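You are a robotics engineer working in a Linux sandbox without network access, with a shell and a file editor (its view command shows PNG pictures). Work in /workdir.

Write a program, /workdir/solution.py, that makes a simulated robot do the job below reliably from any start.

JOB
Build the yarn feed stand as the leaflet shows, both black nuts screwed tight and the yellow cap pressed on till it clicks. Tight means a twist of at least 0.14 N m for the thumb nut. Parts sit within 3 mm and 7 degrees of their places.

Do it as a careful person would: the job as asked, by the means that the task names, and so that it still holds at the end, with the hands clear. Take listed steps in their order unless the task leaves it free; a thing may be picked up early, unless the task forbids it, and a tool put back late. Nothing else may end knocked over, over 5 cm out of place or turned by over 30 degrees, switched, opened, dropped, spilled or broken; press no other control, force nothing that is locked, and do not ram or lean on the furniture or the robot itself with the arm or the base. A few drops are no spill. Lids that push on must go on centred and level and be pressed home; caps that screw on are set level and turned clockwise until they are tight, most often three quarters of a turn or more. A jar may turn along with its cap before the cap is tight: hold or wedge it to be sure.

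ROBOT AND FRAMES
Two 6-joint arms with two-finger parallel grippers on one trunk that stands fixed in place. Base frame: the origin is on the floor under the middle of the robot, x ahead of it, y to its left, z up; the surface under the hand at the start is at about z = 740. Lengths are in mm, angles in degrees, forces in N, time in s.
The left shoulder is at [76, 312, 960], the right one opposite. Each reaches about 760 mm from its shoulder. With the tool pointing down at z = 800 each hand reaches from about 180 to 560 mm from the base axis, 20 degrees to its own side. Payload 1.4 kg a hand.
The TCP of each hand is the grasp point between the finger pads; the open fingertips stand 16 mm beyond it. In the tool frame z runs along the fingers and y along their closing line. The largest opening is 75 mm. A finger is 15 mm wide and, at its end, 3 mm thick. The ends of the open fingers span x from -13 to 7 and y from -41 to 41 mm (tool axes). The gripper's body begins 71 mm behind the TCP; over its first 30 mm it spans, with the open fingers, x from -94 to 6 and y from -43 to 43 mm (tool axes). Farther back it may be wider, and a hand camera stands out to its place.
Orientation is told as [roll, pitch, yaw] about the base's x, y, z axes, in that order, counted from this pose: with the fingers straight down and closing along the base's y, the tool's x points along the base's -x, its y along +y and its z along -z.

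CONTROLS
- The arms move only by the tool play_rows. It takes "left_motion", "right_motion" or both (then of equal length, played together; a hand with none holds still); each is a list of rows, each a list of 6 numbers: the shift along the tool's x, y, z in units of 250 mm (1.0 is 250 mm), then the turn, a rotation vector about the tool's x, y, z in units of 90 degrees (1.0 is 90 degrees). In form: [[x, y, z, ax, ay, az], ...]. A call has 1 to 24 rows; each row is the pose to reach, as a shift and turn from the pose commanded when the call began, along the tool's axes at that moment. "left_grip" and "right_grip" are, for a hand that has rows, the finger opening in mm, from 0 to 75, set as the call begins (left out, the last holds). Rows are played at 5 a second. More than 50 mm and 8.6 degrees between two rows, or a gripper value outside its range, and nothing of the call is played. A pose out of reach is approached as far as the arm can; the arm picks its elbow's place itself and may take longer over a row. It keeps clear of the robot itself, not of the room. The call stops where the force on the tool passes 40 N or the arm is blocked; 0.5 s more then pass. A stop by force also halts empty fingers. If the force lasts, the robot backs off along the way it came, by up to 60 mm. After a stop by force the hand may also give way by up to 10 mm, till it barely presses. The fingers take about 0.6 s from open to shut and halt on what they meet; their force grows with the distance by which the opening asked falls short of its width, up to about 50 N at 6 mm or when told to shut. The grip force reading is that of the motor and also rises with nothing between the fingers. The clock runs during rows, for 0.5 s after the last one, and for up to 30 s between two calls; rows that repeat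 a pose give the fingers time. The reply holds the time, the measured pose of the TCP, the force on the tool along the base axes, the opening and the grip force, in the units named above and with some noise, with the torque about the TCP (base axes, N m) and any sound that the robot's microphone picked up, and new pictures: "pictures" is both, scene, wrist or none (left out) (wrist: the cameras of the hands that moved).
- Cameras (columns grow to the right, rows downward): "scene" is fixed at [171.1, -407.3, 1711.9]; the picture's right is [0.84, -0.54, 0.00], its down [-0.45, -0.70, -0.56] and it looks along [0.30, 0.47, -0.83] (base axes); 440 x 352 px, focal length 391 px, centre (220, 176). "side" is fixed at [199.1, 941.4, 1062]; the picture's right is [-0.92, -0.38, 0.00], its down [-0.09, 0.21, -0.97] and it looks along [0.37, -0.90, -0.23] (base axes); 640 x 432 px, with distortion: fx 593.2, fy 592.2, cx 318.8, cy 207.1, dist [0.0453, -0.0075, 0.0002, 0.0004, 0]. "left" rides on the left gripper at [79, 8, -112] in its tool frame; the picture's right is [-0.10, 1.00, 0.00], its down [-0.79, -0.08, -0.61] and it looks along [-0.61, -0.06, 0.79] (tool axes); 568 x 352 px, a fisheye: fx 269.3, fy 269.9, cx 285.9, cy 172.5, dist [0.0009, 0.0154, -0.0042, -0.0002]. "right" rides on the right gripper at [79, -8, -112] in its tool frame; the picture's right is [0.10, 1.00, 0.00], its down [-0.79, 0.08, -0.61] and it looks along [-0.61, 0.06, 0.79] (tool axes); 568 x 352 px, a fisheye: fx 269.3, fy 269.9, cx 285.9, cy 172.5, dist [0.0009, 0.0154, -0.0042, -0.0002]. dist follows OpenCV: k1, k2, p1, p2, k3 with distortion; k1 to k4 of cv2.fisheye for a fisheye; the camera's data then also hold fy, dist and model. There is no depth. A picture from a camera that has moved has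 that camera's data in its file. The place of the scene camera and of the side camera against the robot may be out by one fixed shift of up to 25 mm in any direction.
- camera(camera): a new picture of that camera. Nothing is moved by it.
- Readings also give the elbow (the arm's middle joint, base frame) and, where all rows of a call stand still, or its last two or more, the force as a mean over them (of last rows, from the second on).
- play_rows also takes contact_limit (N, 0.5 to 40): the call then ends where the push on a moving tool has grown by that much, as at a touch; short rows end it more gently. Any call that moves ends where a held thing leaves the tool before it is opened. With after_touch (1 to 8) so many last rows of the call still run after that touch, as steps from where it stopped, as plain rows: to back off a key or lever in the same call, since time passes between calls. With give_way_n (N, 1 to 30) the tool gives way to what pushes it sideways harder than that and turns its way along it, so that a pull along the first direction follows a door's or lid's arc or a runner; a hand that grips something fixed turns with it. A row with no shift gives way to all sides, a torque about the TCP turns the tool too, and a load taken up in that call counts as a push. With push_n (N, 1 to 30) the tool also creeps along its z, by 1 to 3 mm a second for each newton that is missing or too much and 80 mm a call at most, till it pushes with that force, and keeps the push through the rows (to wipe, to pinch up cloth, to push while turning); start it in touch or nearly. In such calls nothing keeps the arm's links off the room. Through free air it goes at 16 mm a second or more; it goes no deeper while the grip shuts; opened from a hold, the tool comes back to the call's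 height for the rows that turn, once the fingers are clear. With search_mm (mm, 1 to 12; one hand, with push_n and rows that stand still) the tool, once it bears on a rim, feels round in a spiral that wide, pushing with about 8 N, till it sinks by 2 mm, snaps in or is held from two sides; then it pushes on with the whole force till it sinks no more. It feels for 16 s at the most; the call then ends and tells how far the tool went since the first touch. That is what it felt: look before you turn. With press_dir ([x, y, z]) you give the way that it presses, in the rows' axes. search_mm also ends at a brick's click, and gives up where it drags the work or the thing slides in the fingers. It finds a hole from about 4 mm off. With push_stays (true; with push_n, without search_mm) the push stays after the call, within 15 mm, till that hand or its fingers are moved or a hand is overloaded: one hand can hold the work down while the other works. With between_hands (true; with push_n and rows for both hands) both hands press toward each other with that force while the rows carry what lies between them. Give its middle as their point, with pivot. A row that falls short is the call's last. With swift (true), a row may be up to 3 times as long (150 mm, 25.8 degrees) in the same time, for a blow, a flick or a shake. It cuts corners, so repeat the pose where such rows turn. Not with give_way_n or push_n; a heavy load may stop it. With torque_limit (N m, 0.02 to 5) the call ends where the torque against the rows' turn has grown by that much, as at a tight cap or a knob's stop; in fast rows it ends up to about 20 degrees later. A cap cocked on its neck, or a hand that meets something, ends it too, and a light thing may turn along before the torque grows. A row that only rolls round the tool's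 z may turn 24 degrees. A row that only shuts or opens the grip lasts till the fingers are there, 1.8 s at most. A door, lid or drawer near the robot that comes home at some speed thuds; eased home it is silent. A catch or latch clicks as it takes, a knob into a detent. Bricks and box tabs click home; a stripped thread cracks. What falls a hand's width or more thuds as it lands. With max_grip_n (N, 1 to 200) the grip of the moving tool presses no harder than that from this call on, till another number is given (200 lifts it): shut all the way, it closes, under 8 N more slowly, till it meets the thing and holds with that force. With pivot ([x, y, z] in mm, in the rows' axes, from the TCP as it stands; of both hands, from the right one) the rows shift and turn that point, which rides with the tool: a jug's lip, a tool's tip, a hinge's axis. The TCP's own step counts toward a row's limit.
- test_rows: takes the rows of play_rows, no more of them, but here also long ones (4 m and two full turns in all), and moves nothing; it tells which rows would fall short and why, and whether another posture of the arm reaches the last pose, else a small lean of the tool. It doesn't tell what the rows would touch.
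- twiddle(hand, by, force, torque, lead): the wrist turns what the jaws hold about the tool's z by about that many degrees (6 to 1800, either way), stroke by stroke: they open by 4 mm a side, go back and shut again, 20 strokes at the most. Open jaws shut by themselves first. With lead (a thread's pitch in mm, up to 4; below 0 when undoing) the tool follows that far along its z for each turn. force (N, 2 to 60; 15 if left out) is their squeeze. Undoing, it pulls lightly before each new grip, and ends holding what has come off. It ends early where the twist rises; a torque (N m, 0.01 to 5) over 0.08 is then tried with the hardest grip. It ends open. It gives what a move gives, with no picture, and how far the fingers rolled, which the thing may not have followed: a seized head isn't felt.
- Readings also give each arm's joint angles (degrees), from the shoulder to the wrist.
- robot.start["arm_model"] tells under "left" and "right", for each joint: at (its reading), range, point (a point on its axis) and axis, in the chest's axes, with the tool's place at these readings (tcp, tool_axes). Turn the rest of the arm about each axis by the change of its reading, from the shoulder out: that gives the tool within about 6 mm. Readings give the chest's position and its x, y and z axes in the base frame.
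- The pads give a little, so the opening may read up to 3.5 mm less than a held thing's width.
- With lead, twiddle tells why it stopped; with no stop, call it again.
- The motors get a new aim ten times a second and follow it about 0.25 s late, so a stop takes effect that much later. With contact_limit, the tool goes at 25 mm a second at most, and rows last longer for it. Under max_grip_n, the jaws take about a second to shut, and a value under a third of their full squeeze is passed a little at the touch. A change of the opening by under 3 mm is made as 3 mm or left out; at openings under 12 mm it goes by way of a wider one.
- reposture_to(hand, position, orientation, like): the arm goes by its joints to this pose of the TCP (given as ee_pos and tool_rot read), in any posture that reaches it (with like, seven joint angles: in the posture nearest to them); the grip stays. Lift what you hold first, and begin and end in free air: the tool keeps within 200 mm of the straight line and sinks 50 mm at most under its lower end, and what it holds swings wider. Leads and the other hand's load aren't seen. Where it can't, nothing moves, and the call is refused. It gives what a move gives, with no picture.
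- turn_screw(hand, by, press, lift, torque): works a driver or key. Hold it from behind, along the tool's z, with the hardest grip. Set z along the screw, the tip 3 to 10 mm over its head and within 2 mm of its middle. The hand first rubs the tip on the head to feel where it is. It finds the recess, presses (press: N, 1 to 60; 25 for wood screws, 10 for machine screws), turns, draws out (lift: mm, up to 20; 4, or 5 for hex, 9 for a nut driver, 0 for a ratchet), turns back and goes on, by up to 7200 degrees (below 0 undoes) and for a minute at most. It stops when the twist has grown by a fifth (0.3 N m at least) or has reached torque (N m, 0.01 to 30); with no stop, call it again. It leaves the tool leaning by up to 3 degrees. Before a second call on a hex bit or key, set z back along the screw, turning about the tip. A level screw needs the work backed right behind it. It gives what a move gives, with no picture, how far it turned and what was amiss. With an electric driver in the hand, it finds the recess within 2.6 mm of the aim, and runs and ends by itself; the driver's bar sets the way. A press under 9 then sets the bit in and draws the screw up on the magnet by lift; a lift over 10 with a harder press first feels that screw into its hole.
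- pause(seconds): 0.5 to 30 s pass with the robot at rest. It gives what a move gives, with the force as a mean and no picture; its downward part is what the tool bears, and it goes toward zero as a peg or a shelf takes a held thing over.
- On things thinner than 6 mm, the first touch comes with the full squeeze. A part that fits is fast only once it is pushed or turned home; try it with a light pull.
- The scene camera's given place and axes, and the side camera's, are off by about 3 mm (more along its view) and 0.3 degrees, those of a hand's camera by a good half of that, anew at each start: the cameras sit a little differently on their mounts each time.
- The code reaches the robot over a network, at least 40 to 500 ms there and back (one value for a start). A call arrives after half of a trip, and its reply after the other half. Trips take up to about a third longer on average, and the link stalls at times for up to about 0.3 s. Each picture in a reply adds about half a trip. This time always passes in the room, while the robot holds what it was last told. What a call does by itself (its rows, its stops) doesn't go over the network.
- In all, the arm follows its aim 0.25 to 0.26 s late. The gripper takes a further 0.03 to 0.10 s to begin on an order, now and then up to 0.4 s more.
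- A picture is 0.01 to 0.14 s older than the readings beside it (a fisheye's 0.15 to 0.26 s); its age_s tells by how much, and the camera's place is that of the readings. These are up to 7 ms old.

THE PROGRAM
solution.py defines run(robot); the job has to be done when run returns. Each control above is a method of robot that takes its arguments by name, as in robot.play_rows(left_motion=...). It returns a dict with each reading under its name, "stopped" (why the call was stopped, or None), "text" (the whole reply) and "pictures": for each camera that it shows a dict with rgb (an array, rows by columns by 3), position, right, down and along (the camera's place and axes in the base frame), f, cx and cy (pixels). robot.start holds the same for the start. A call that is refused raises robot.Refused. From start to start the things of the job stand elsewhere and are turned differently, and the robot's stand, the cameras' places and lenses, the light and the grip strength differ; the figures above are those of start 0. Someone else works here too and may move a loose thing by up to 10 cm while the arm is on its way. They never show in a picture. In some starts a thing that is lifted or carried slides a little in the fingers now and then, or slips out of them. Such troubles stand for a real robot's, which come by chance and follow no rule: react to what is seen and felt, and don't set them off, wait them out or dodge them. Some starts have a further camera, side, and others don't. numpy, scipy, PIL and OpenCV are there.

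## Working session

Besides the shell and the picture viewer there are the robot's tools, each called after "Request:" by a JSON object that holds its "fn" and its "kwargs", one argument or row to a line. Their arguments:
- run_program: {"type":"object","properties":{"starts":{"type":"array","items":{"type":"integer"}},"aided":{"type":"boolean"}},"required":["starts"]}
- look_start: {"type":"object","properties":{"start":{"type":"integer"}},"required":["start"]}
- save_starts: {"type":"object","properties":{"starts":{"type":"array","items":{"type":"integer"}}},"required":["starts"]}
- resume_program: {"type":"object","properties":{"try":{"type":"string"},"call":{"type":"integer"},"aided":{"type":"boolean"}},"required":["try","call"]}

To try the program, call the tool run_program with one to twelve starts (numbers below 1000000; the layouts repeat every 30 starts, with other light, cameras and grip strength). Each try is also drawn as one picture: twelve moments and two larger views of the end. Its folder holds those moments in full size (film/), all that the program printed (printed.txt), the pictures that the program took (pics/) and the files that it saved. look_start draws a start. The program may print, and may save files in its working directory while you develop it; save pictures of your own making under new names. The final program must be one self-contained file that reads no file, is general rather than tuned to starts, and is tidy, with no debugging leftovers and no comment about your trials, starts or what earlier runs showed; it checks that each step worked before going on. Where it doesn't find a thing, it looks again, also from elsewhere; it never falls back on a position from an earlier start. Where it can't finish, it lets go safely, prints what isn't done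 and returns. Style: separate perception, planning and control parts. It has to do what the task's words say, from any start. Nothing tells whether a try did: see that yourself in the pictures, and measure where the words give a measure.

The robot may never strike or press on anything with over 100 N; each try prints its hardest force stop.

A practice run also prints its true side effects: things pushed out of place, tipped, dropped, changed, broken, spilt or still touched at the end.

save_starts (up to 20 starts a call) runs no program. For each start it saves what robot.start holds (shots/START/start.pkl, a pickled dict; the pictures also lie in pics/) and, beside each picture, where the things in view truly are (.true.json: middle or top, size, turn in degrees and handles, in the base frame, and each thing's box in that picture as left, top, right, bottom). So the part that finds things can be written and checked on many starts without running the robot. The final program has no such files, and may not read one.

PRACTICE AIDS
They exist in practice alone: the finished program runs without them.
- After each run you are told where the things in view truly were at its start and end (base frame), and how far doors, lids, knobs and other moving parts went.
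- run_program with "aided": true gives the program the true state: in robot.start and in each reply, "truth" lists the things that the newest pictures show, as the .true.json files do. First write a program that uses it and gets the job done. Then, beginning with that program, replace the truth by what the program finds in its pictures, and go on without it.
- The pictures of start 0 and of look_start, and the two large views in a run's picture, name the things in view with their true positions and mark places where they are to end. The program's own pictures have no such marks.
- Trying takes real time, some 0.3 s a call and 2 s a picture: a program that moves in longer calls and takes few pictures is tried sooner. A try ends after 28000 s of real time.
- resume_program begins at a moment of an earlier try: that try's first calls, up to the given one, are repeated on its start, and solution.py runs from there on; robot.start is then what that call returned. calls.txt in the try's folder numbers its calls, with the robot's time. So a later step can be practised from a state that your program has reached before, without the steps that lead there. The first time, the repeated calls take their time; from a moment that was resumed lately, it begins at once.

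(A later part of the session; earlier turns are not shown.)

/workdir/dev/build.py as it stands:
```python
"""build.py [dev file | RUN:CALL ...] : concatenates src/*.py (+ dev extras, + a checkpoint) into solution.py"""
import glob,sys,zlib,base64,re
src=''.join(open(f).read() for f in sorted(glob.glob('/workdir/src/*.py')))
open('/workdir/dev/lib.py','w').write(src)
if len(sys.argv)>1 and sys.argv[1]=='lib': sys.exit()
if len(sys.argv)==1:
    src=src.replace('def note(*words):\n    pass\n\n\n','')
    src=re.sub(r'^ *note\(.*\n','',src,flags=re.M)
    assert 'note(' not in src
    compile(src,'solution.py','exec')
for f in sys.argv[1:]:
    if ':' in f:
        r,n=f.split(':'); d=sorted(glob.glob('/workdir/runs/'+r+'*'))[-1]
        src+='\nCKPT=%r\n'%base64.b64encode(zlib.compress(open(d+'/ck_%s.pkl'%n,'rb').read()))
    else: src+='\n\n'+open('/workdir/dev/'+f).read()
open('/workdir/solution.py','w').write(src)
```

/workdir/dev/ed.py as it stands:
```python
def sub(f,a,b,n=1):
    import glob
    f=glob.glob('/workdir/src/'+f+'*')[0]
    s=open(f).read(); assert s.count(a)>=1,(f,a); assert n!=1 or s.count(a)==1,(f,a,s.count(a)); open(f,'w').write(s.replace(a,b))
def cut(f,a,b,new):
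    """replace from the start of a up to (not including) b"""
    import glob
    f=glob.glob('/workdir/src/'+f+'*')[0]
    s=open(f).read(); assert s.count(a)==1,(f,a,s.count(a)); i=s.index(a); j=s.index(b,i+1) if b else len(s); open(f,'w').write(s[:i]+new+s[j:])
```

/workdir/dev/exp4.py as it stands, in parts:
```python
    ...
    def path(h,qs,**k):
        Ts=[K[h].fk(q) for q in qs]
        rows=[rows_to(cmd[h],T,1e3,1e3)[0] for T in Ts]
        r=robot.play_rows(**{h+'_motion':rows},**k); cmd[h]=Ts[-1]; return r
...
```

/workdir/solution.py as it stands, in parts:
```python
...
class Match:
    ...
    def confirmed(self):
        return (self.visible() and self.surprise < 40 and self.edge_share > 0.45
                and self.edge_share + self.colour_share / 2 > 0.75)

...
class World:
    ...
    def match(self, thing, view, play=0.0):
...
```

```bash
cd /workdir; sed -n 1,563p src/c_perception.py
```

```text
# ======================================================================================
# Perception
# ======================================================================================

def read_tool(reply, side):
    turn = Rotation.from_euler("xyz", reply[side + "_tool_rot"], degrees=True).as_matrix()
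    return pose(turn @ TOOL_DOWN, reply[side + "_ee_pos"])


class View:
    """One fisheye picture of a hand camera, with the maps that shapes are matched against."""

    TABLE_COLOUR = np.array([0.72, 1.0, 0.84], np.float32)

    def __init__(self, picture, hand):
        self.hand = hand
        self.focal = np.array([picture["f"], picture["fy"]])
        self.centre = np.array([picture["cx"], picture["cy"]])
        self.distortion = np.r_[np.asarray(picture["dist"])[::-1], 1.0]
        raw = picture["rgb"].astype(np.float32) + 1
        smooth = cv2.GaussianBlur(raw, (0, 0), 0.8)
        red, blue = smooth[..., 0] / smooth[..., 1], smooth[..., 2] / smooth[..., 1]
        green = (red * blue < 0.77) & (smooth[..., 1] > 45)  # a warm or cool cast leaves this product much the same
        table = green & (red > 0.55) & (red < 1.0) & (blue > 0.6) & (blue < 1.05)
        if table.mean() > 0.05:
            hand.table_colour = np.median(smooth[table], axis=0)
        gain = self.TABLE_COLOUR / hand.table_colour
        self.rgb, self.hsv = raw * gain, cv2.cvtColor(smooth * gain, cv2.COLOR_RGB2HSV)
        self.last = np.array(raw.shape[1::-1]) - 1
        self.maps = {}

    def project(self, points):
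        off_axis = np.hypot(points[..., 0], points[..., 1]) + 1e-9
        angle = np.minimum(np.arctan2(off_axis, points[..., 2]), 1.5)
        bent = angle * np.polyval(self.distortion, angle ** 2)
        return points[..., :2] * (bent / off_axis)[..., None] * self.focal + self.centre

    def rays(self, pixels):
        flat = (pixels - self.centre) / self.focal
        angle = bent = np.linalg.norm(flat, axis=-1, keepdims=True) + 1e-9
        for _ in range(5):
            angle = bent / np.polyval(self.distortion, angle ** 2)
        return np.concatenate([flat / bent * np.sin(angle), np.cos(angle)], -1)

    def shows(self, pixels):
        in_frame = ((pixels > 3) & (pixels < self.last - 3)).all(-1)
        return in_frame & (np.linalg.norm((pixels - self.centre) / self.focal, axis=-1) < 1.06)

    def index(self, pixels):
        whole = np.clip(pixels + 0.5, 0, self.last).astype(int)
        return whole[..., 1], whole[..., 0]

    def colour(self, name):
        """How well each pixel has the named colour, 0 to 1."""
        if name not in self.maps:
            hue, saturation, value = cv2.split(self.hsv)
            channels = ((hue + 60) % 360 - 60, saturation, value)
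            fits = [np.clip(np.minimum(channel - low, high - channel) / soft + 0.5, 0, 1)
                    for channel, (low, high), soft in zip(channels, COLOURS[name], (5, 0.08, 0.2))]
            self.maps[name] = fits[0] * fits[1] * fits[2]
        return self.maps[name]

    def edge_maps(self, blur):
        """Strength of edges across each of eight directions, 0 to 1."""
        if blur not in self.maps:
            red, green, blue = cv2.split(cv2.GaussianBlur(np.log(self.rgb + 0.12), (0, 0), blur))
            features = np.dstack([red - green, blue - green, 0.45 * green]) * blur
            dx, dy = cv2.Sobel(features, cv2.CV_32F, 1, 0), cv2.Sobel(features, cv2.CV_32F, 0, 1)
            xx, xy, yy = (dx * dx).sum(2), (dx * dy).sum(2), (dy * dy).sum(2)
            angles = np.arange(8, dtype=np.float32)[:, None, None] * np.float32(np.pi / 8)
            power = xx * np.cos(angles) ** 2 + xy * np.sin(2 * angles) + yy * np.sin(angles) ** 2
            self.maps[blur] = np.sqrt(np.clip(power, 0, 1))
        return self.maps[blur]

    def edge_strength(self, pixels, normals, blur):
        direction = np.round(np.arctan2(normals[:, 1], normals[:, 0]) * 8 / np.pi).astype(int) % 8
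        return self.edge_maps(blur)[(direction, *self.index(pixels))]

    def find_edges(self, pixels, normals, reach):
        """Offset along each normal to the likeliest edge near the pixel, and that edge's contrast."""
        steps = np.arange(-np.ceil(2 * reach) - 1, np.ceil(2 * reach) + 1.1, 0.5)
        along, profile = normals[:, ::-1] * [1, -1], 0
        for side in (-1, 0, 1):
            grid = ((pixels + side * along)[:, None] + steps[:, None] * normals[:, None]).astype(np.float32)
            profile = profile + cv2.remap(self.rgb, grid[..., 0], grid[..., 1], cv2.INTER_CUBIC) / 3
        slope = np.linalg.norm(profile[:, 2:] - profile[:, :-2], axis=2)
        before, here, after, steps = slope[:, :-2], slope[:, 1:-1], slope[:, 2:], steps[2:-2]
        merit = ((here >= before) & (here > after)) * np.sqrt(here) * np.exp(-0.5 * (steps / reach) ** 2)
        best = (np.arange(len(pixels)), merit.argmax(1))
        curve = np.minimum(before[best] - 2 * here[best] + after[best], -1e-9)
        offset = steps[best[1]] + np.clip(0.25 * (before[best] - after[best]) / curve, -0.5, 0.5)
        return offset, np.where(merit[best] > 0, here[best], 0)


class Belief:
    """A Kalman filter over all that is estimated; its users each own a block of the state."""

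    def __init__(self):
        self.mean, self.cov = np.zeros(0), np.zeros((0, 0))

    def add(self, cov, mean=0.0):
        block = slice(len(self.mean), len(self.mean) + len(cov))
        self.mean, self.cov = np.pad(self.mean, (0, len(cov))), np.pad(self.cov, (0, len(cov)))
        self.mean[block], self.cov[block, block] = mean, cov
        return block

    def fade(self, block, keep, cov):
        """Keeps a share of what is known of the block and adds new uncertainty."""
        self.mean[block] *= keep
        self.cov[block] *= keep
        self.cov[:, block] *= keep
        self.cov[block, block] += cov

    def redefine(self, block, slope):
        """Restarts the block at zero as a linear function of the state so far."""
        rows = slope @ self.cov
        self.cov[block], self.cov[:, block] = rows, rows.T
        self.cov[block, block], self.mean[block] = rows @ slope.T, 0

    def fuse(self, predict, information):
        """`predict` gives a measurement's slope in the state and what it leaves unexplained."""
        prior = self.mean.copy()
        for _ in range(3):
            slope, rest = predict()
            cross = self.cov @ slope.T
            gain = cross @ np.linalg.solve(np.eye(len(rest)) + information @ slope @ cross, information)
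            self.mean = prior + gain @ (rest + slope @ (self.mean - prior))
        self.cov -= gain @ cross.T
        self.cov = (self.cov + self.cov.T) / 2


class Hand:
    """Where a hand and its camera truly are, from the readings and the arm's learnt errors."""

    WOBBLE = spread(0.7, 0.16 * DEG)

    def __init__(self, belief, start, side):
        self.belief, self.side, self.chain = belief, side, Chain(start, side)
        seats = np.zeros((36, 36))
        for i, axis in enumerate(self.chain.axes):
            seat = spread(2.5 if i == 0 else 0.7, 0.08 * DEG)
            seat[3:, 3:] += np.outer(axis, axis) * (1.8 * DEG) ** 2
            seats[6 * i:6 * i + 6, 6 * i:6 * i + 6] = seat
        self.seats = belief.add(seats)
        self.sag = belief.add(np.diag(np.radians([0, 1, 1, 3, 4, 1]) ** 2), np.radians([0, 0, 0, 5, 3, 0]))
        self.play = belief.add(np.diag([0.15, 0.05, 0.05, 0.05, 0.1, 0.1]) ** 2, [0.55, 0.06, 0.04, 0.02, 0.19, 0.1])
        self.wobble = belief.add(self.WOBBLE)
        self.mount = belief.add(spread(1.8, 0.25 * DEG))
        picture = start["pictures"][side]
        camera = pose(np.c_[picture["right"], picture["down"], picture["along"]], picture["position"])
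        self.camera_in_tool = twist(untwist(invert(read_tool(start, side)) @ camera))
        self.table_colour = View.TABLE_COLOUR * 110
        self.joints, self.slack, self.opening = self.chain.rest, np.zeros(6), start[side + "_gripper_width"]

    def moved(self, joints, aim, opening):
        """Takes in new readings. What the error model leaves over changes as the arm moves, most at full stretch."""
        slack = np.clip(joints - aim, -0.45 * DEG, 0.45 * DEG)
        way = np.linalg.norm(joints - self.joints) + np.linalg.norm(slack - self.slack)
        keep = np.exp(-way / (25 * DEG)) * (1 - 0.12 * min(1, way / DEG))
        stretch = np.interp(joints[2], [30 * DEG, 62 * DEG], [1, 0]) ** 2
        self.belief.fade(self.wobble, keep, (1 - keep ** 2) * (self.WOBBLE + spread(4 * stretch, 0.25 * DEG * stretch)))
        self.joints, self.slack, self.opening = joints, slack, opening

    def strained(self):
        """A load has come or gone, which bends the arm by an unknown amount."""
        self.belief.fade(self.wobble, 1, 6 * self.WOBBLE)

    def levers(self, joints):
        """The lever (m) of the gripper's weight about each joint."""
        return -self.chain.jacobian(joints, (-40, 0, -110))[..., 2, :] / 1000

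    def links(self, joints, slack):
        mean = self.belief.mean
        bent = joints + mean[self.sag] * self.levers(joints) + mean[self.play] * slack
        return self.chain.links(bent, mean[self.seats].reshape(6, 6))

    def tool_at(self, joints, slack=0.0):
        return self.links(joints, slack)[..., 5, :, :] @ self.chain.tool @ twist(self.belief.mean[self.wobble])

    @property
    def pose(self):
        return self.tool_at(self.joints, self.slack)

    @property
    def mounting(self):
        return self.camera_in_tool @ twist(self.belief.mean[self.mount])

    @property
    def camera(self):
        return self.pose @ self.mounting

    def slope(self):
        """The hand's small motion, as a twist in the base frame, for each number of the state."""
        result = np.zeros((6, len(self.belief.mean)))
        links = self.links(self.joints, self.slack)
        points, axes = self.chain.skeleton(links)
        turns = [np.eye(3)] + list(links[:5, :3, :3])
        result[:, self.seats] = np.hstack([adjoint(pose(turn, point)) for turn, point in zip(turns, points)])
        screws = np.c_[np.cross(points, axes), axes].T
        result[:, self.sag], result[:, self.play] = screws * self.levers(self.joints), screws * self.slack
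        result[:, self.wobble] = adjoint(self.pose)
        return result

    def camera_slope(self):
        result = self.slope()
        result[:, self.mount] = adjoint(self.camera)
        return result

    def touches(self, point, height):
        """Takes in that a point of the tool rests on a surface of this height."""
        def predict():
            place = apply(self.pose, point)
            return np.r_[UP, np.cross(place, UP)][None] @ self.slope(), np.array([height - place[2]])

        self.belief.fuse(predict, np.eye(1) / 0.6 ** 2)

    def solids(self):
        """The gripper and the forearm as (frame, solid)."""
        tool = self.pose
        points, axes = self.chain.skeleton(self.links(self.joints, self.slack))
        along = (points[3] - points[2]) / np.linalg.norm(points[3] - points[2])
        forearm = pose(np.c_[np.cross(axes[2], along), axes[2], along], points[2])
        jaws = [tool @ shift(y=side * self.opening / 2) for side in (-1, -1, 1, 1)]
        return list(zip(jaws, FINGERS)) + [(tool, PALM), (forearm, LIMB)]


class Thing:
    """A part or fixture, placed relative to what carries it: a thing, a hand or (None) the table."""

    def __init__(self, belief, kind):
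        self.belief, self.kind, self.shape = belief, kind, SHAPES[kind]
        self.block = belief.add(np.zeros((6, 6)))
        self.parent, self.local = None, np.eye(4)
        self.known, self.last_seen, self.last_seat = False, None, None
        self.only_from = None  # a small thing seen from this one point alone may be a mere likeness
        self.place, self.seated = None, False  # where it has been put, and whether it has been seen to sit there
        self.span = 0.0  # the fingers' opening when they took it

    @property
    def seat(self):
        return self.local if self.parent is None else self.parent.pose @ self.local

    @property
    def pose(self):
        return self.seat @ twist(self.belief.mean[self.block])

    def held_by(self):
        return self.parent if isinstance(self.parent, Hand) else None

    def slope(self):
        result = np.zeros((6, len(self.belief.mean))) if self.parent is None else self.parent.slope()
        result[:, self.block] += adjoint(pose(self.seat[:3, :3], self.pose[:3, 3]))
        return result

    def put(self, parent, local, cov):
        """Starts the estimate anew at a pose in the parent's frame."""
        self.parent, self.local, self.known = parent, local, True
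        self.belief.fade(self.block, 0, cov)

    def slide(self, way):
        """The thing has turned out to lie so much farther along its length."""
        local = self.local @ twist(self.belief.mean[self.block]) @ shift(*way * self.shape.lengthwise)
        self.put(self.parent, local, self.play() / 4)

    def lose(self):
        self.last_seen = apply(self.pose, self.shape.centre)
        self.parent, self.known, self.place, self.seated = None, False, None, False

    @contextmanager
    def supposed(self, frame):
        """For planning, the thing is taken to stand elsewhere for a while."""
        kept, (self.parent, self.local) = (self.parent, self.local), (None, frame)
        yield
        self.parent, self.local = kept

    def loose(self):
        return self.known and not (self.place or self.held_by() or self.kind in FIXTURES)

    def pass_to(self, hand):
        """From now on the thing moves with this hand."""
        frame = self.pose
        self.belief.redefine(self.block, adjoint(invert(frame)) @ (self.slope() - hand.slope()))
        self.parent, self.local, self.span = hand, invert(hand.pose) @ frame, hand.opening

    def slipped_out(self):
        return abs(self.parent.opening - self.span) > 4

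    def loosen(self, cov):
        self.belief.fade(self.block, 1, cov)

    def nudged(self):
        """A seated thing has been touched, and may lean otherwise within the play of its seat."""
        if self.seated:
            self.belief.fade(self.block, 0.3, spread(0.25, np.radians([0.6, 0.6, 0.3])))

    def play(self):
        """How far the thing may shift unnoticed, as a covariance in its own axes."""
        if self.held_by():
            carry = adjoint(invert(self.pose) @ self.parent.pose)
            return carry @ spread((4, 0.3, 4), np.radians([1, 7, 1])) @ carry.T
        if self.parent:
            return spread((0.7, 0.7, 6), np.radians([2, 2, 0]))
        return self.shape.sliding(self.pose, 8, 7 * DEG)

    def doubt(self, other):
        """By how much the place of the thing's foot is uncertain, seen from another thing."""
        slope = (adjoint(invert(self.pose)) @ (self.slope() - other.slope()))[:3]
        return np.sqrt(np.linalg.eigvalsh(slope @ self.belief.cov @ slope.T).max())

    def centred_in(self, hand):
        """Takes in that the fingers have shut evenly on the thing."""
        def predict():
            frame = self.pose @ shift(z=(invert(self.pose) @ hand.pose)[2, 3].clip(0, self.shape.height))
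            local = invert(hand.pose) @ frame
            slope = adjoint(pose(local[:3, :3], [0, 0, 0])) @ adjoint(invert(frame)) @ (self.slope() - hand.slope())
            return slope[1:2], -local[1:2, 3]

        self.belief.fuse(predict, np.eye(1) / 0.6 ** 2)


class Match:
    """The fit of one shape to one view; `frame` is the shape's pose in the camera's frame."""

    def __init__(self, view, shape, frame, cov, others):
        self.view, self.shape, self.frame, self.others = view, shape, frame, others
        self.prior, self.cov = frame, cov
        self.edge_share = self.least_share = self.colour_share = self.contrast = self.surprise = 0.0
        self.render()

    def first_hits(self, points):
        """For the rays to points of the shape: their lengths, where they end, and on which solid."""
        points = apply(self.frame, points)
        lengths = np.linalg.norm(points, axis=1)
        rays = points / lengths[:, None]
        own = [(invert(self.frame), solid) for solid in self.shape.solids]
        depths = np.array([solid.hit(back[:3, 3], rays @ back[:3, :3].T) for back, solid in own + self.others])
        depths = np.vstack([np.full(len(rays), 1e6), depths])
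        return lengths, depths.min(0), depths.argmin(0) - 1

    def render(self):
        """Picks the samples of edges and of colour that the view should show."""
        shape, view = self.shape, self.view
        edges = shape.edges(invert(self.frame)[:3, 3])
        points = np.vstack([edges[:, :3], shape.inside, shape.around])
        role = np.repeat([0, 1, 2], [len(edges), len(shape.inside), len(shape.around)])
        lengths, depths, hits = self.first_hits(points)
        shown = view.shows(view.project(apply(self.frame, points)))
        alike = np.array([solid.colour == shape.colour for solid in shape.solids]
                         + [solid.colour == shape.colour for _, solid in self.others] + [False])[hits]
        own = (hits >= 0) & (hits < len(shape.solids))
        self.edges = edges[(shown & (depths > lengths - 0.4))[role == 0]]
        self.inside = points[shown & (role == 1) & own & alike]
        self.around = points[shown & (role == 2) & ~own & ~alike & (depths > lengths)]
        self.exposure = (shown & own)[role == 1].mean()
        self.length = self.outline()[2].sum()

    def outline(self):
        """The edge samples' pixels, normals and lengths in the picture."""
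        pixels = self.view.project(apply(self.frame, self.edges[:, :3]))
        along = (self.view.project(apply(self.frame, self.edges[:, :3] + 0.01 * self.edges[:, 3:])) - pixels) * 100
        lengths = np.linalg.norm(along, axis=1) + 1e-9
        return pixels, along[:, ::-1] * [1, -1] / lengths[:, None], np.minimum(lengths, 4)

    def flow(self, points):
        """The points' pixels, and how these move with each number of a twist of the shape."""
        nudges = np.vstack([np.zeros(6), np.eye(6) * 1e-4])
        pixels = self.view.project(apply(self.frame @ twist(nudges), points))
        return pixels[0], (pixels[1:] - pixels[0]) * 1e4

    def blur(self, cov):
        """By how many pixels the edges are uncertain."""
        flow = self.flow(self.edges[:, :3])[1]
        return np.sqrt(np.einsum("ink,ij,jnk->n", flow, cov, flow).mean())

    def sighted(self, sway):
        """Takes in that the shape's middle is on its line of sight to within so many mm."""
        pixel = self.flow(self.shape.centre[None])[1][:, 0].T
        noise = (sway * self.view.focal[0] / np.linalg.norm(apply(self.frame, self.shape.centre))) ** 2 * np.eye(2)
        self.cov = self.cov - self.cov @ pixel.T @ np.linalg.solve(pixel @ self.cov @ pixel.T + noise, pixel @ self.cov)

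    def fit(self):
        self.search()
        self.refine()
        return self

    def visible(self):
        return self.length > 25 and len(self.edges) >= 12

    def search(self):
        """Narrows down the pose by drawing from its uncertainty and keeping the best draws."""
        cov, precision = self.cov, np.linalg.inv(self.cov + spread(0.3, 0.2 * DEG))
        for _ in range(7):
            if not self.visible() or (blur := self.blur(cov)) < 1.0:
                return
            values, vectors = np.linalg.eigh(cov)
            draws = RANDOM.normal(size=(1500 if blur > 4 else 500, 6)) * np.sqrt(np.abs(values)) @ vectors.T * 1.3
            draws[0] = 0
            away = draws + untwist(invert(self.prior) @ self.frame)
            merit = self.merit(draws, 3.0 if blur > 6 else 1.5 if blur > 2 else 1.0)
            best = draws[np.argsort(0.006 * (away @ precision * away).sum(1) - merit)[:12]]
            self.frame = self.frame @ twist(best[:2].mean(0))
            cov = 0.7 * np.cov(best.T) + 0.1 * cov
            self.render()

    def merit(self, draws, blur):
        def pixels(points):
            centre, flow = self.flow(points)
            return centre + np.tensordot(draws, flow, 1)

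        some = slice(None, None, len(self.edges) // 250 + 1)
        _, normals, lengths = (part[some] for part in self.outline())
        merit = self.view.edge_strength(pixels(self.edges[some, :3]), normals, blur) @ lengths / lengths.sum()
        for points, weight in ((self.inside, 0.4), (self.around, -0.3)):
            if self.shape.colour and len(points) > 8:
                merit += weight * self.view.colour(self.shape.colour)[self.view.index(pixels(points[:70]))].mean(1)
        return merit

    def backing(self, slide):
        """How well the picture bears out a long shape that has slid so far: all its edges, and those across it."""
        self.frame = self.prior @ shift(*slide * self.shape.lengthwise)
        self.render()
        (pixels, normals, lengths), runs = self.outline(), self.edges[:, 3:]
        backing = lengths * (self.view.edge_strength(pixels, normals, 1.5) - 0.35)
        return backing.sum(), backing @ (np.abs(runs @ self.shape.lengthwise) < 0.8 * np.linalg.norm(runs, axis=1))

    def refine(self):
        """Fits the edges to a fraction of a pixel and rates the result."""
        for reach in (2.0, 1.5, 1.0, 1.0):
            if not self.visible():
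                return
            pixels, normals, lengths = self.outline()
            offsets, contrast = self.view.find_edges(pixels, normals, reach)
            slope = np.einsum("ink,nk->ni", self.flow(self.edges[:, :3])[1], normals)
            clear = np.clip((contrast - 0.025) / 0.1, 0, 1)
            weights = lengths / 4 * clear / (1 + (offsets / (0.45 * reach)) ** 2) / 0.4 ** 2
            information, pull = slope.T @ (slope * weights[:, None]), slope.T @ (weights * offsets)
            to_prior = untwist(invert(self.frame) @ self.prior)
            step = np.linalg.solve(np.eye(6) + self.cov @ information, self.cov @ pull + to_prior)
            self.measured = self.frame @ twist(step), np.linalg.solve(
                information + np.diag(np.repeat([1e-3, 1.0], 3)), pull - information @ step)
            self.frame = self.frame @ twist(step)
        self.information = np.linalg.solve(np.eye(6) + information @ self.model_error(), information)
        away = untwist(invert(self.prior) @ self.frame) + self.measured[1]
        self.surprise = away @ np.linalg.solve(np.eye(6) + self.information @ self.cov, self.information @ away)
        met = lengths * ((np.abs(offsets - slope @ step) < 0.8) & (contrast > 0.045))
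        across = self.edges[:, 3:5] ** 2 / (self.edges[:, 3:] ** 2).sum(1, keepdims=True)
        self.edge_share, self.least_share = met.sum() / lengths.sum(), (met @ across / (lengths @ across + 3)).min()
        self.colour_share, around = (self.coloured(points) for points in (self.inside, self.around))
        self.contrast = self.colour_share - around

    def coloured(self, points):
        if not self.shape.colour or len(points) < 4:
            return 0.5
        return self.view.colour(self.shape.colour)[self.view.index(self.view.project(apply(self.frame, points)))].mean()

    def model_error(self):
        """What slightly wrong sizes and edges make of the pose, however many samples there are."""
        middle = self.edges[:, :3].mean(0)
        sight = middle - invert(self.frame)[:3, 3]
        slip = 0.07 + 0.1 * np.linalg.norm(sight) / self.view.focal[0]
        share = 1.3 * slip / np.sqrt(((self.edges[:, :3] - middle) ** 2).sum(1).mean())
        cov = spread(slip, share)
        cov[:3, :3] += np.outer(sight, sight) * share ** 2
        carry = adjoint(shift(*middle))
        return carry @ cov @ carry.T

    def confirmed(self):
        return (self.visible() and self.surprise < 40 and self.edge_share > 0.45
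                and self.edge_share + self.colour_share / 2 > 0.75)

    def doubtful(self):
        return self.length > 90 and self.exposure > 0.3 and (self.edge_share < 0.72 or self.surprise > 25)

    def absent(self):
        in_view = self.length > 55 and self.exposure > 0.7 or self.length > 250
        return in_view and self.edge_share < 0.4 and self.colour_share < 0.15

    def convincing(self):
        needed = 0.78 if self.shape.size < 45 else 0.66
        return (self.length > 55 and self.exposure > 0.55 and self.edge_share > needed and self.least_share > 0.45
                and self.contrast > 0.4 and self.on_table())

    def on_table(self):
        """Whether the bare ground round the foot has the table's colour; this rules out printed likenesses."""
        frame = self.view.hand.camera @ self.frame
        foot = apply(frame, 1.2 * self.shape.around - 0.2 * self.shape.centre)
        foot = apply(invert(frame), foot * [1, 1, 0] + self.shape.ground(frame) * UP)
        pixels = self.view.project(apply(self.frame, foot))
        bare = self.view.shows(pixels) & (self.first_hits(foot)[2] < 0)
        return bare.mean() < 0.25 or self.view.colour("table")[self.view.index(pixels[bare])].mean() > 0.35


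class World:
    """All things and both hands, kept up to date from the hand cameras' pictures."""

    def __init__(self, start):
        self.belief = Belief()
        self.hands = {side: Hand(self.belief, start, side) for side in ("left", "right")}
        self.things = [Thing(self.belief, kind) for kind, count in KIT.items() for _ in range(count)]
        self.one("mast").last_seat = self.one("block"), shift(z=MAST_IN_BLOCK), None

    def all(self, kind):
        return [thing for thing in self.things if thing.kind == kind]

    def one(self, kind):
        return self.all(kind)[0]

    def standing(self):
        return [thing for thing in self.things if thing.known and not thing.held_by()]

    def tall_round(self, thing):
        """The tall loose things that a hand could meet on its way to this one."""
        return [other for other in self.things if other.loose() and other.shape.height > 50
                and np.linalg.norm((other.pose - thing.pose)[:3, 3]) < 200]

    def forget(self, thing):
        """Drops a thing that has proved a mere likeness, with what it was thought to carry."""
        thing.lose()
        for other in self.things:
            other.known &= other.parent is not thing

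    def held(self, hand):
        return next((thing for thing in self.things if thing.held_by() is hand), None)

    def solids(self, without=()):
        """The known things' solids as (frame, solid)."""
        frames = [(thing.pose, thing) for thing in self.things if thing.known and thing not in without]
        return [(frame, solid) for frame, thing in frames for solid in thing.shape.solids]

    def room_round(self, thing, frames):
        """The gap between a thing at each of these poses and all others."""
        points = apply(frames, thing.shape.inside)
        return np.min([solid.distance(apply(invert(frame), points)).min(-1)
                       for frame, solid in self.solids([thing])], axis=0)

    def relation(self, thing, hand):
        """The thing's pose in the hand's camera, and that pose's slope in the state."""
        frame = thing.pose
        return invert(hand.camera) @ frame, adjoint(invert(frame)) @ (thing.slope() - hand.camera_slope())

    def match(self, thing, view, play=0.0):
        frame, slope = self.relation(thing, view.hand)
        solids = self.solids([thing]) + [pair for hand in self.hands.values() for pair in hand.solids()]
        camera = view.hand.camera
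        others = [(invert(place) @ camera, solid) for place, solid in solids]
        sight = apply(frame, thing.shape.centre)
        sight_line = sight / np.linalg.norm(sight)
        others = [(back, solid) for back, solid in others
                  if np.linalg.norm(np.cross(solid.centre - back[:3, 3], back[:3, :3] @ sight_line))
                  < solid.radius + 1.3 * thing.shape.size + 30]
        return Match(view, thing.shape, frame, slope @ self.belief.cov @ slope.T + play, others)

    def accept(self, thing, match):
        fitted, rest = match.measured

        def predict():
            frame, slope = self.relation(thing, match.view.hand)
            return slope, untwist(invert(frame) @ fitted) + rest

        self.belief.fuse(predict, match.information)
```

```bash
cd /workdir; python3 - <<'E'
import sys
sys.path.insert(0,"dev")
from ed import sub, cut
sub('c','''        better = wider.confirmed() and wider.edge_share > max(0.7, match.edge_share + 0.15 * (match.surprise < 40))
''','''        lead = 0.15 + 0.005 * wider.surprise if match.surprise < 40 else 0
        better = wider.confirmed() and wider.edge_share > max(0.7, match.edge_share + lead)
''')
E
python3 dev/build.py harness.py exp14.py
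(SOL=/workdir/solution.py timeout 500 python3 dev/ov.py 035_start378 0 39 2>&1 | tail -12) &
(sleep 1; SOL=/workdir/solution.py timeout 500 python3 dev/ov.py 035_start369 0 19 21 2>&1 | tail -22 > tmp/o2.txt) ; wait; cat tmp/o2.txt
```

```text
39 left wax ring share 0.99 0.97 len 137 sur 0 moved [-0. -0.  0.  0.  0.  0.]
39 right wax ring share 0.95 0.95 len 205 sur 1 moved [-0.  0.  0.  0.  0.  0.]
39 left wax ring share 0.94 0.93 len 187 sur 0 moved [-0. -0.  0.  0.  0.  0.]
39 right wax ring share 0.99 0.80 len 99 sur 1 moved [-0. -0.  0.  0.  0.  0.]
39 left tension disc share 0.99 0.85 len 97 sur 0 moved [-0.  0.  0.  0.  0.  0.]
39 right tension disc share 0.89 0.87 len 184 sur 1 moved [0. 0. 0. 0. 0. 0.]
39 left thumb nut share 0.99 0.75 len 101 sur 2 moved [-0. -0.  0.  0.  0.  0.]
39 right thumb nut share 0.92 0.96 len 160 sur 4 moved [-0.  0.  0.  0.  0.  0.]
39 left thumb nut share 0.65 1.00 len 184 sur 0 moved [ 0.1  0.  -0.   0.1 -0.  -0. ]
39 right thumb nut share 0.75 1.00 len 43 sur 3 moved [-0.2 -0.1  0.  -0.  -0.   0. ]
39 left brass weight share 0.95 0.66 len 57 sur 0 moved [ 0. -0. -0.  0.  0.  0.]
39 right brass weight share 0.99 1.00 len 132 sur 0 moved [0. 0. 0. 0. 0. 0.]

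    ~~~~~~~~~~~~~^^^^^^^^^^^^^^^^^^^^^^^^^^^^
  File "solution.py", line 1988, in approach
    look(needed=True)
    ~~~~^^^^^^^^^^^^^
  File "solution.py", line 1978, in look
    seen = self.rig.look(arm, at_hand=thing).get(thing)
           ~~~~~~~~~~~~~^^^^^^^^^^^^^^^^^^^^
  File "solution.py", line 1738, in look
    return self.world.survey(self.views(*arms), at_hand)
                             ~~~~~~~~~~^^^^^^^
  File "solution.py", line 1734, in views
    return [View(reply["pictures"][arm.side], arm.hand) for arm in arms]
                 ~~~~~~~~~~~~~~~~~^^^^^^^^^^
KeyError: 'left'
```

```bash
cd /workdir; cat dev/exp14.py; head -60 runs/035_start369/notes.txt | cut -c1-170; cp runs/035_start369/notes.txt /tmp/n369_old.txt; ls -la /tmp/rp | head; tail -40 /tmp/rp/notes.txt | cut -c1-170
```

```text
STEPS=[6,12,14]
_co=Job.carry_out
def _carry(self,kind,side,place,fit): checkpoint(self,kind+' '+side); return _co(self,kind,side,place,fit)
Job.carry_out=_carry
_init=Trouble.__init__
def _ti(self,*a): note('TROUBLE',*a); _init(self,*a)
Trouble.__init__=_ti
def experiment(robot):
    j=Job(robot); j.survey(); j.steps=[j.steps[i] for i in STEPS]
    try:
        while j.steps:
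            j.carry_out(*j.steps[0]); j.steps.pop(0)
        note('DONE')
    except Trouble as t: print('GAVE UP',t)
    j.leave()
def _engage(self,arm,thing,place,facing,new,depth=6.0,enough=3.0):
        def entered():
            past = place.tip - place.height(thing)
            if 0.3 * enough < past < enough + 2:
                place.carrier.nudged()
                arm.hand.strained()
                self.rig.look(*self.arms.values())
            note("   entered?", place.offset(thing)[:2], round(past, 1), round(place.tip - place.height(thing), 1), arm.force)
            return place.tip - place.height(thing) > enough
        trim, pull = np.zeros((2, 3))
        for attempt in range(1, 5):
            aim = rotation(attempt * 45 * DEG * UP) @ [2.2 * (attempt > 3 and attempt % 2 == 0), 0, 0]
            self.bring(arm, thing, place.frame(place.tip - depth) @ shift(*aim + trim) @ facing, learn=False)
            if entered(): return True
            trim = np.clip(trim + (aim - place.offset(thing)) * [0.5, 0.5, 0], -3, 3)
            for widest in (2.0, 2.6):
                arm.rub(thing.pose[:3, 3], apply(place.frame(0), aim + new*(trim + pull)), 1.5, widest)
                if entered(): return True
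                pull = np.clip(pull + (aim - place.offset(thing)) * [0.6, 0.6, 0], -4, 4)
            self.bring(arm, thing, place.frame(place.tip + 6) @ facing)
            if attempt % 2 == 0: self.watch(arm, place.frame(place.tip)[:3, 3])
            self.look_at_held(arm, thing, place.carrier)
        return False
_e2=Job.engage
def _rep(self,arm,thing,place,facing,**k):
    if thing.kind=='mast': return _e2(self,arm,thing,place,facing,**k)
    first=int(thing.pose[0,3]*100)%2
    for i in range(6):
        new=(i+first)%2; note('TRIAL',thing.kind,new)
        ok=_engage(self,arm,thing,place,facing,new,**k); note('RESULT',ok)
        if ok:
            arm.ease(); arm.rise(14)
            self.bring(arm, thing, place.frame(place.tip + 6) @ facing)
            self.look_at_held(arm, thing, place.carrier)
    note('TRIAL',thing.kind,1)
    _e2(self,arm,thing,place,facing,**k); note('RESULT',True)
Job.engage=_rep
def _screw(self,nut,place):
    arm=self.fetch(nut,place); self.start_thread(arm,nut,place,handling_of(nut)); arm.back_off(30)
Job.screw_on=_screw
[12 32] checkpoint thumb nut left
[12 32] verify cone seat [635.59 161.1  740.01]
[14 36] FOUND block [700. -80. 740.]
[14 36] verify tension disc [360.78 358.24 747.63]
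[16 41] verify tension disc [ 374.48 -244.84  747.57]
[19 48] verify tension disc [ 368.18 -246.96  747.67]
[21 52] LOST tension disc [ 369. -246.  748.]
[21 52] search ['tension disc'] [500. -80. 740.]
[23 57] verify block [697.33 -87.43 739.93]
[25 62] verify block [696.98 -87.75 739.94]
[27 66] LOST block [697. -87. 740.]
[27 66] search ['block', 'tension disc'] [500.  80. 740.]
[30 74] search ['block', 'tension disc'] [330. -80. 740.]
[33 82] search ['block', 'tension disc'] [330.  80. 740.]
[36 92] search ['block', 'tension disc'] [670. -80. 740.]
[39 101] search ['block', 'tension disc'] [670.  80. 740.]
[42 111] FOUND block [697. -87. 740.]
[42 111] verify block [697.3 -87.5 740. ]
[45 121] verify block [697.13 -87.26 739.98]
[47 126] LOST block [697. -87. 740.]
[47 126] search ['block', 'tension disc'] [ 500. -240.  740.]
[49 131] shifted right mast [-0.1  0.3 24.1 -0.  -0.1 -0. ] 0.62 2
[49 131] search ['block', 'tension disc'] [500. 240. 740.]
[52 139] FOUND block [697. -87. 740.]
[52 139] verify block [696.9 -87.  740. ]
[55 149] verify block [697.05 -87.35 739.97]
[57 153] LOST block [697. -87. 740.]
[57 153] search ['block', 'tension disc'] [ 330. -240.  740.]
[59 159] search ['block', 'tension disc'] [330. 240. 740.]
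[62 167] FOUND tension disc [ 369. -246.  748.]
[62 167] verify tension disc [ 369.2  -246.11  747.6 ]
[65 175] verify tension disc [ 368.99 -245.97  747.65]
[67 180] shifted right mast [  25.  -318.7    1.4    0.6   -0.1   20.5] 0.48 19
[67 180] LOST tension disc [ 368. -246.  748.]
[67 180] search ['block', 'tension disc'] [ 670. -240.  740.]
[69 186] search ['block', 'tension disc'] [670. 240. 740.]
[72 195] FOUND block [696. -86. 740.]
[72 195] verify block [696.07 -86.32 740.01]
[75 204] verify block [696.56 -87.72 739.94]
[77 210] LOST block [697. -88. 740.]
[77 210] search ['block', 'tension disc'] [ 500. -400.  740.]
[79 215] search ['block', 'tension disc'] [500. 400. 740.]
[82 224] FOUND block [696. -86. 740.]
[82 224] verify block [695.95 -85.7  740.  ]
[85 234] verify block [696.69 -87.66 739.88]
[87 238] LOST block [696. -88. 740.]
[87 238] search ['block', 'tension disc'] [ 330. -400.  740.]
[89 243] search ['block', 'tension disc'] [330. 400. 740.]
[92 251] FOUND block [696. -87. 740.]
[92 251] verify block [695.97 -86.72 740.  ]
[95 259] verify block [696.54 -87.45 739.91]
[97 265] LOST block [696. -88. 740.]
[97 265] search ['block', 'tension disc'] [ 670. -400.  740.]
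[99 271] search ['block', 'tension disc'] [670. 400. 740.]
[102 280] taker [np.float64(0.1)]
[102 280] plan left thumb nut 0
[105 288] FOUND block [695. -86. 740.]
[107 294] take thumb nut [-0.36 -0.09  1.14]
[110 302]   shut True 24.7 [ 2.97  0.13 16.72]
[111 305]   lifted [-2.06 -0.07 17.86] [-0.15  0.92 -0.08]
total 11924
drwxr-xr-x 2 agent agent    4096 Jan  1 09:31 .
drwxrwxrwt 6 root  root     4096 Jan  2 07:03 ..
-rw-r--r-- 1 agent agent  451557 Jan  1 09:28 ck_10.pkl
-rw-r--r-- 1 agent agent  451921 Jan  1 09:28 ck_109.pkl
-rw-r--r-- 1 agent agent  452062 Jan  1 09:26 ck_133.pkl
-rw-r--r-- 1 agent agent  451869 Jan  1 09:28 ck_204.pkl
-rw-r--r-- 1 agent agent  451764 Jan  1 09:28 ck_31.pkl
-rw-r--r-- 1 agent agent  451862 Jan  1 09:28 ck_63.pkl
-rw-r--r-- 1 agent agent  451891 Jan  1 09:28 ck_85.pkl
[12 32] checkpoint thumb nut left
[12 32] verify brass weight [363.03 413.57 747.6 ]
[14 36] FOUND block [700. -82. 740.]
[14 36] verify brass weight [365.24 413.44 747.6 ]
[16 41] taker [np.float64(0.1)]
[16 41] plan left thumb nut 0
[19 48] CRASH Traceback (most recent call last):
  File "solution.py", line 2414, in run
    try: experiment(robot)
         ~~~~~~~~~~^^^^^^^
  File "solution.py", line 2470, i[32 72] shifted left strip [ 1.1  1.6 -0.   0.   0.  -0.7] 0.80 45
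[32 72] shifted left wax ring [-2.6 -0.5  0.   0.   0.   0. ] 0.43 32
[32 72] held thumb nut True True [ 1.19 -0.02 16.19] 24.8 1.54
[34 77] held thumb nut True True [ 0.8  -0.03 16.13] 24.8 0.37
[34 77] TRIAL thumb nut 1
[35 81]    entered? [ 1.49 -2.55] -0.2 -0.2 [-3.3  2.6  1.1]
[36 87]    entered? [ 0.01 -2.05] -0.0 -0.0 [-4.3  1.9  1.6]
[37 92]    entered? [-0.05 -1.05] -0.2 -0.2 [-2.2  0.3  2.4]
[39 97] held thumb nut True True [ 0.79 -0.02 16.05] 24.8 0.37
t_thread(arm,nut,place,handling_of(nut)); arm.back_off(30)
  File "solution.py", line 1942, in fetch
    self.approach(arm, thing, handling, grip)
    ~~~~~~~~~~~~~^^^^^^^^^^^^^^^^^^^^^^^^^^^^
  File "solution.py", line 1988, in approach
    look(needed=True)
    ~~~~^^^^^^^^^^^^^
  File "solution.py", line 1978, in look
    seen = self.rig.look(arm, at_hand=thing).get(thing)
           ~~~~~~~~~~~~~^^^^^^^^^^^^^^^^^^^^
  File "solution.py", line 1738, in look
    return self.world.survey(self.views(*arms), at_hand)
                             ~~~~~~~~~~^^^^^^^
  File "solution.py", line 1734, in views
    return [View(reply["pictures"][arm.side], arm.hand) for arm in arms]
                 ~~~~~~~~~~~~~~~~~^^^^^^^^^^
KeyError: 'left'
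```

```bash
cd /workdir; awk 'length>120' src/*.py | grep -v "note(" ; python3 dev/build.py lib && (timeout 550 python3 dev/mock.py 24 & timeout 550 python3 dev/mock.py 25; wait)
```

```text
(no output)
```

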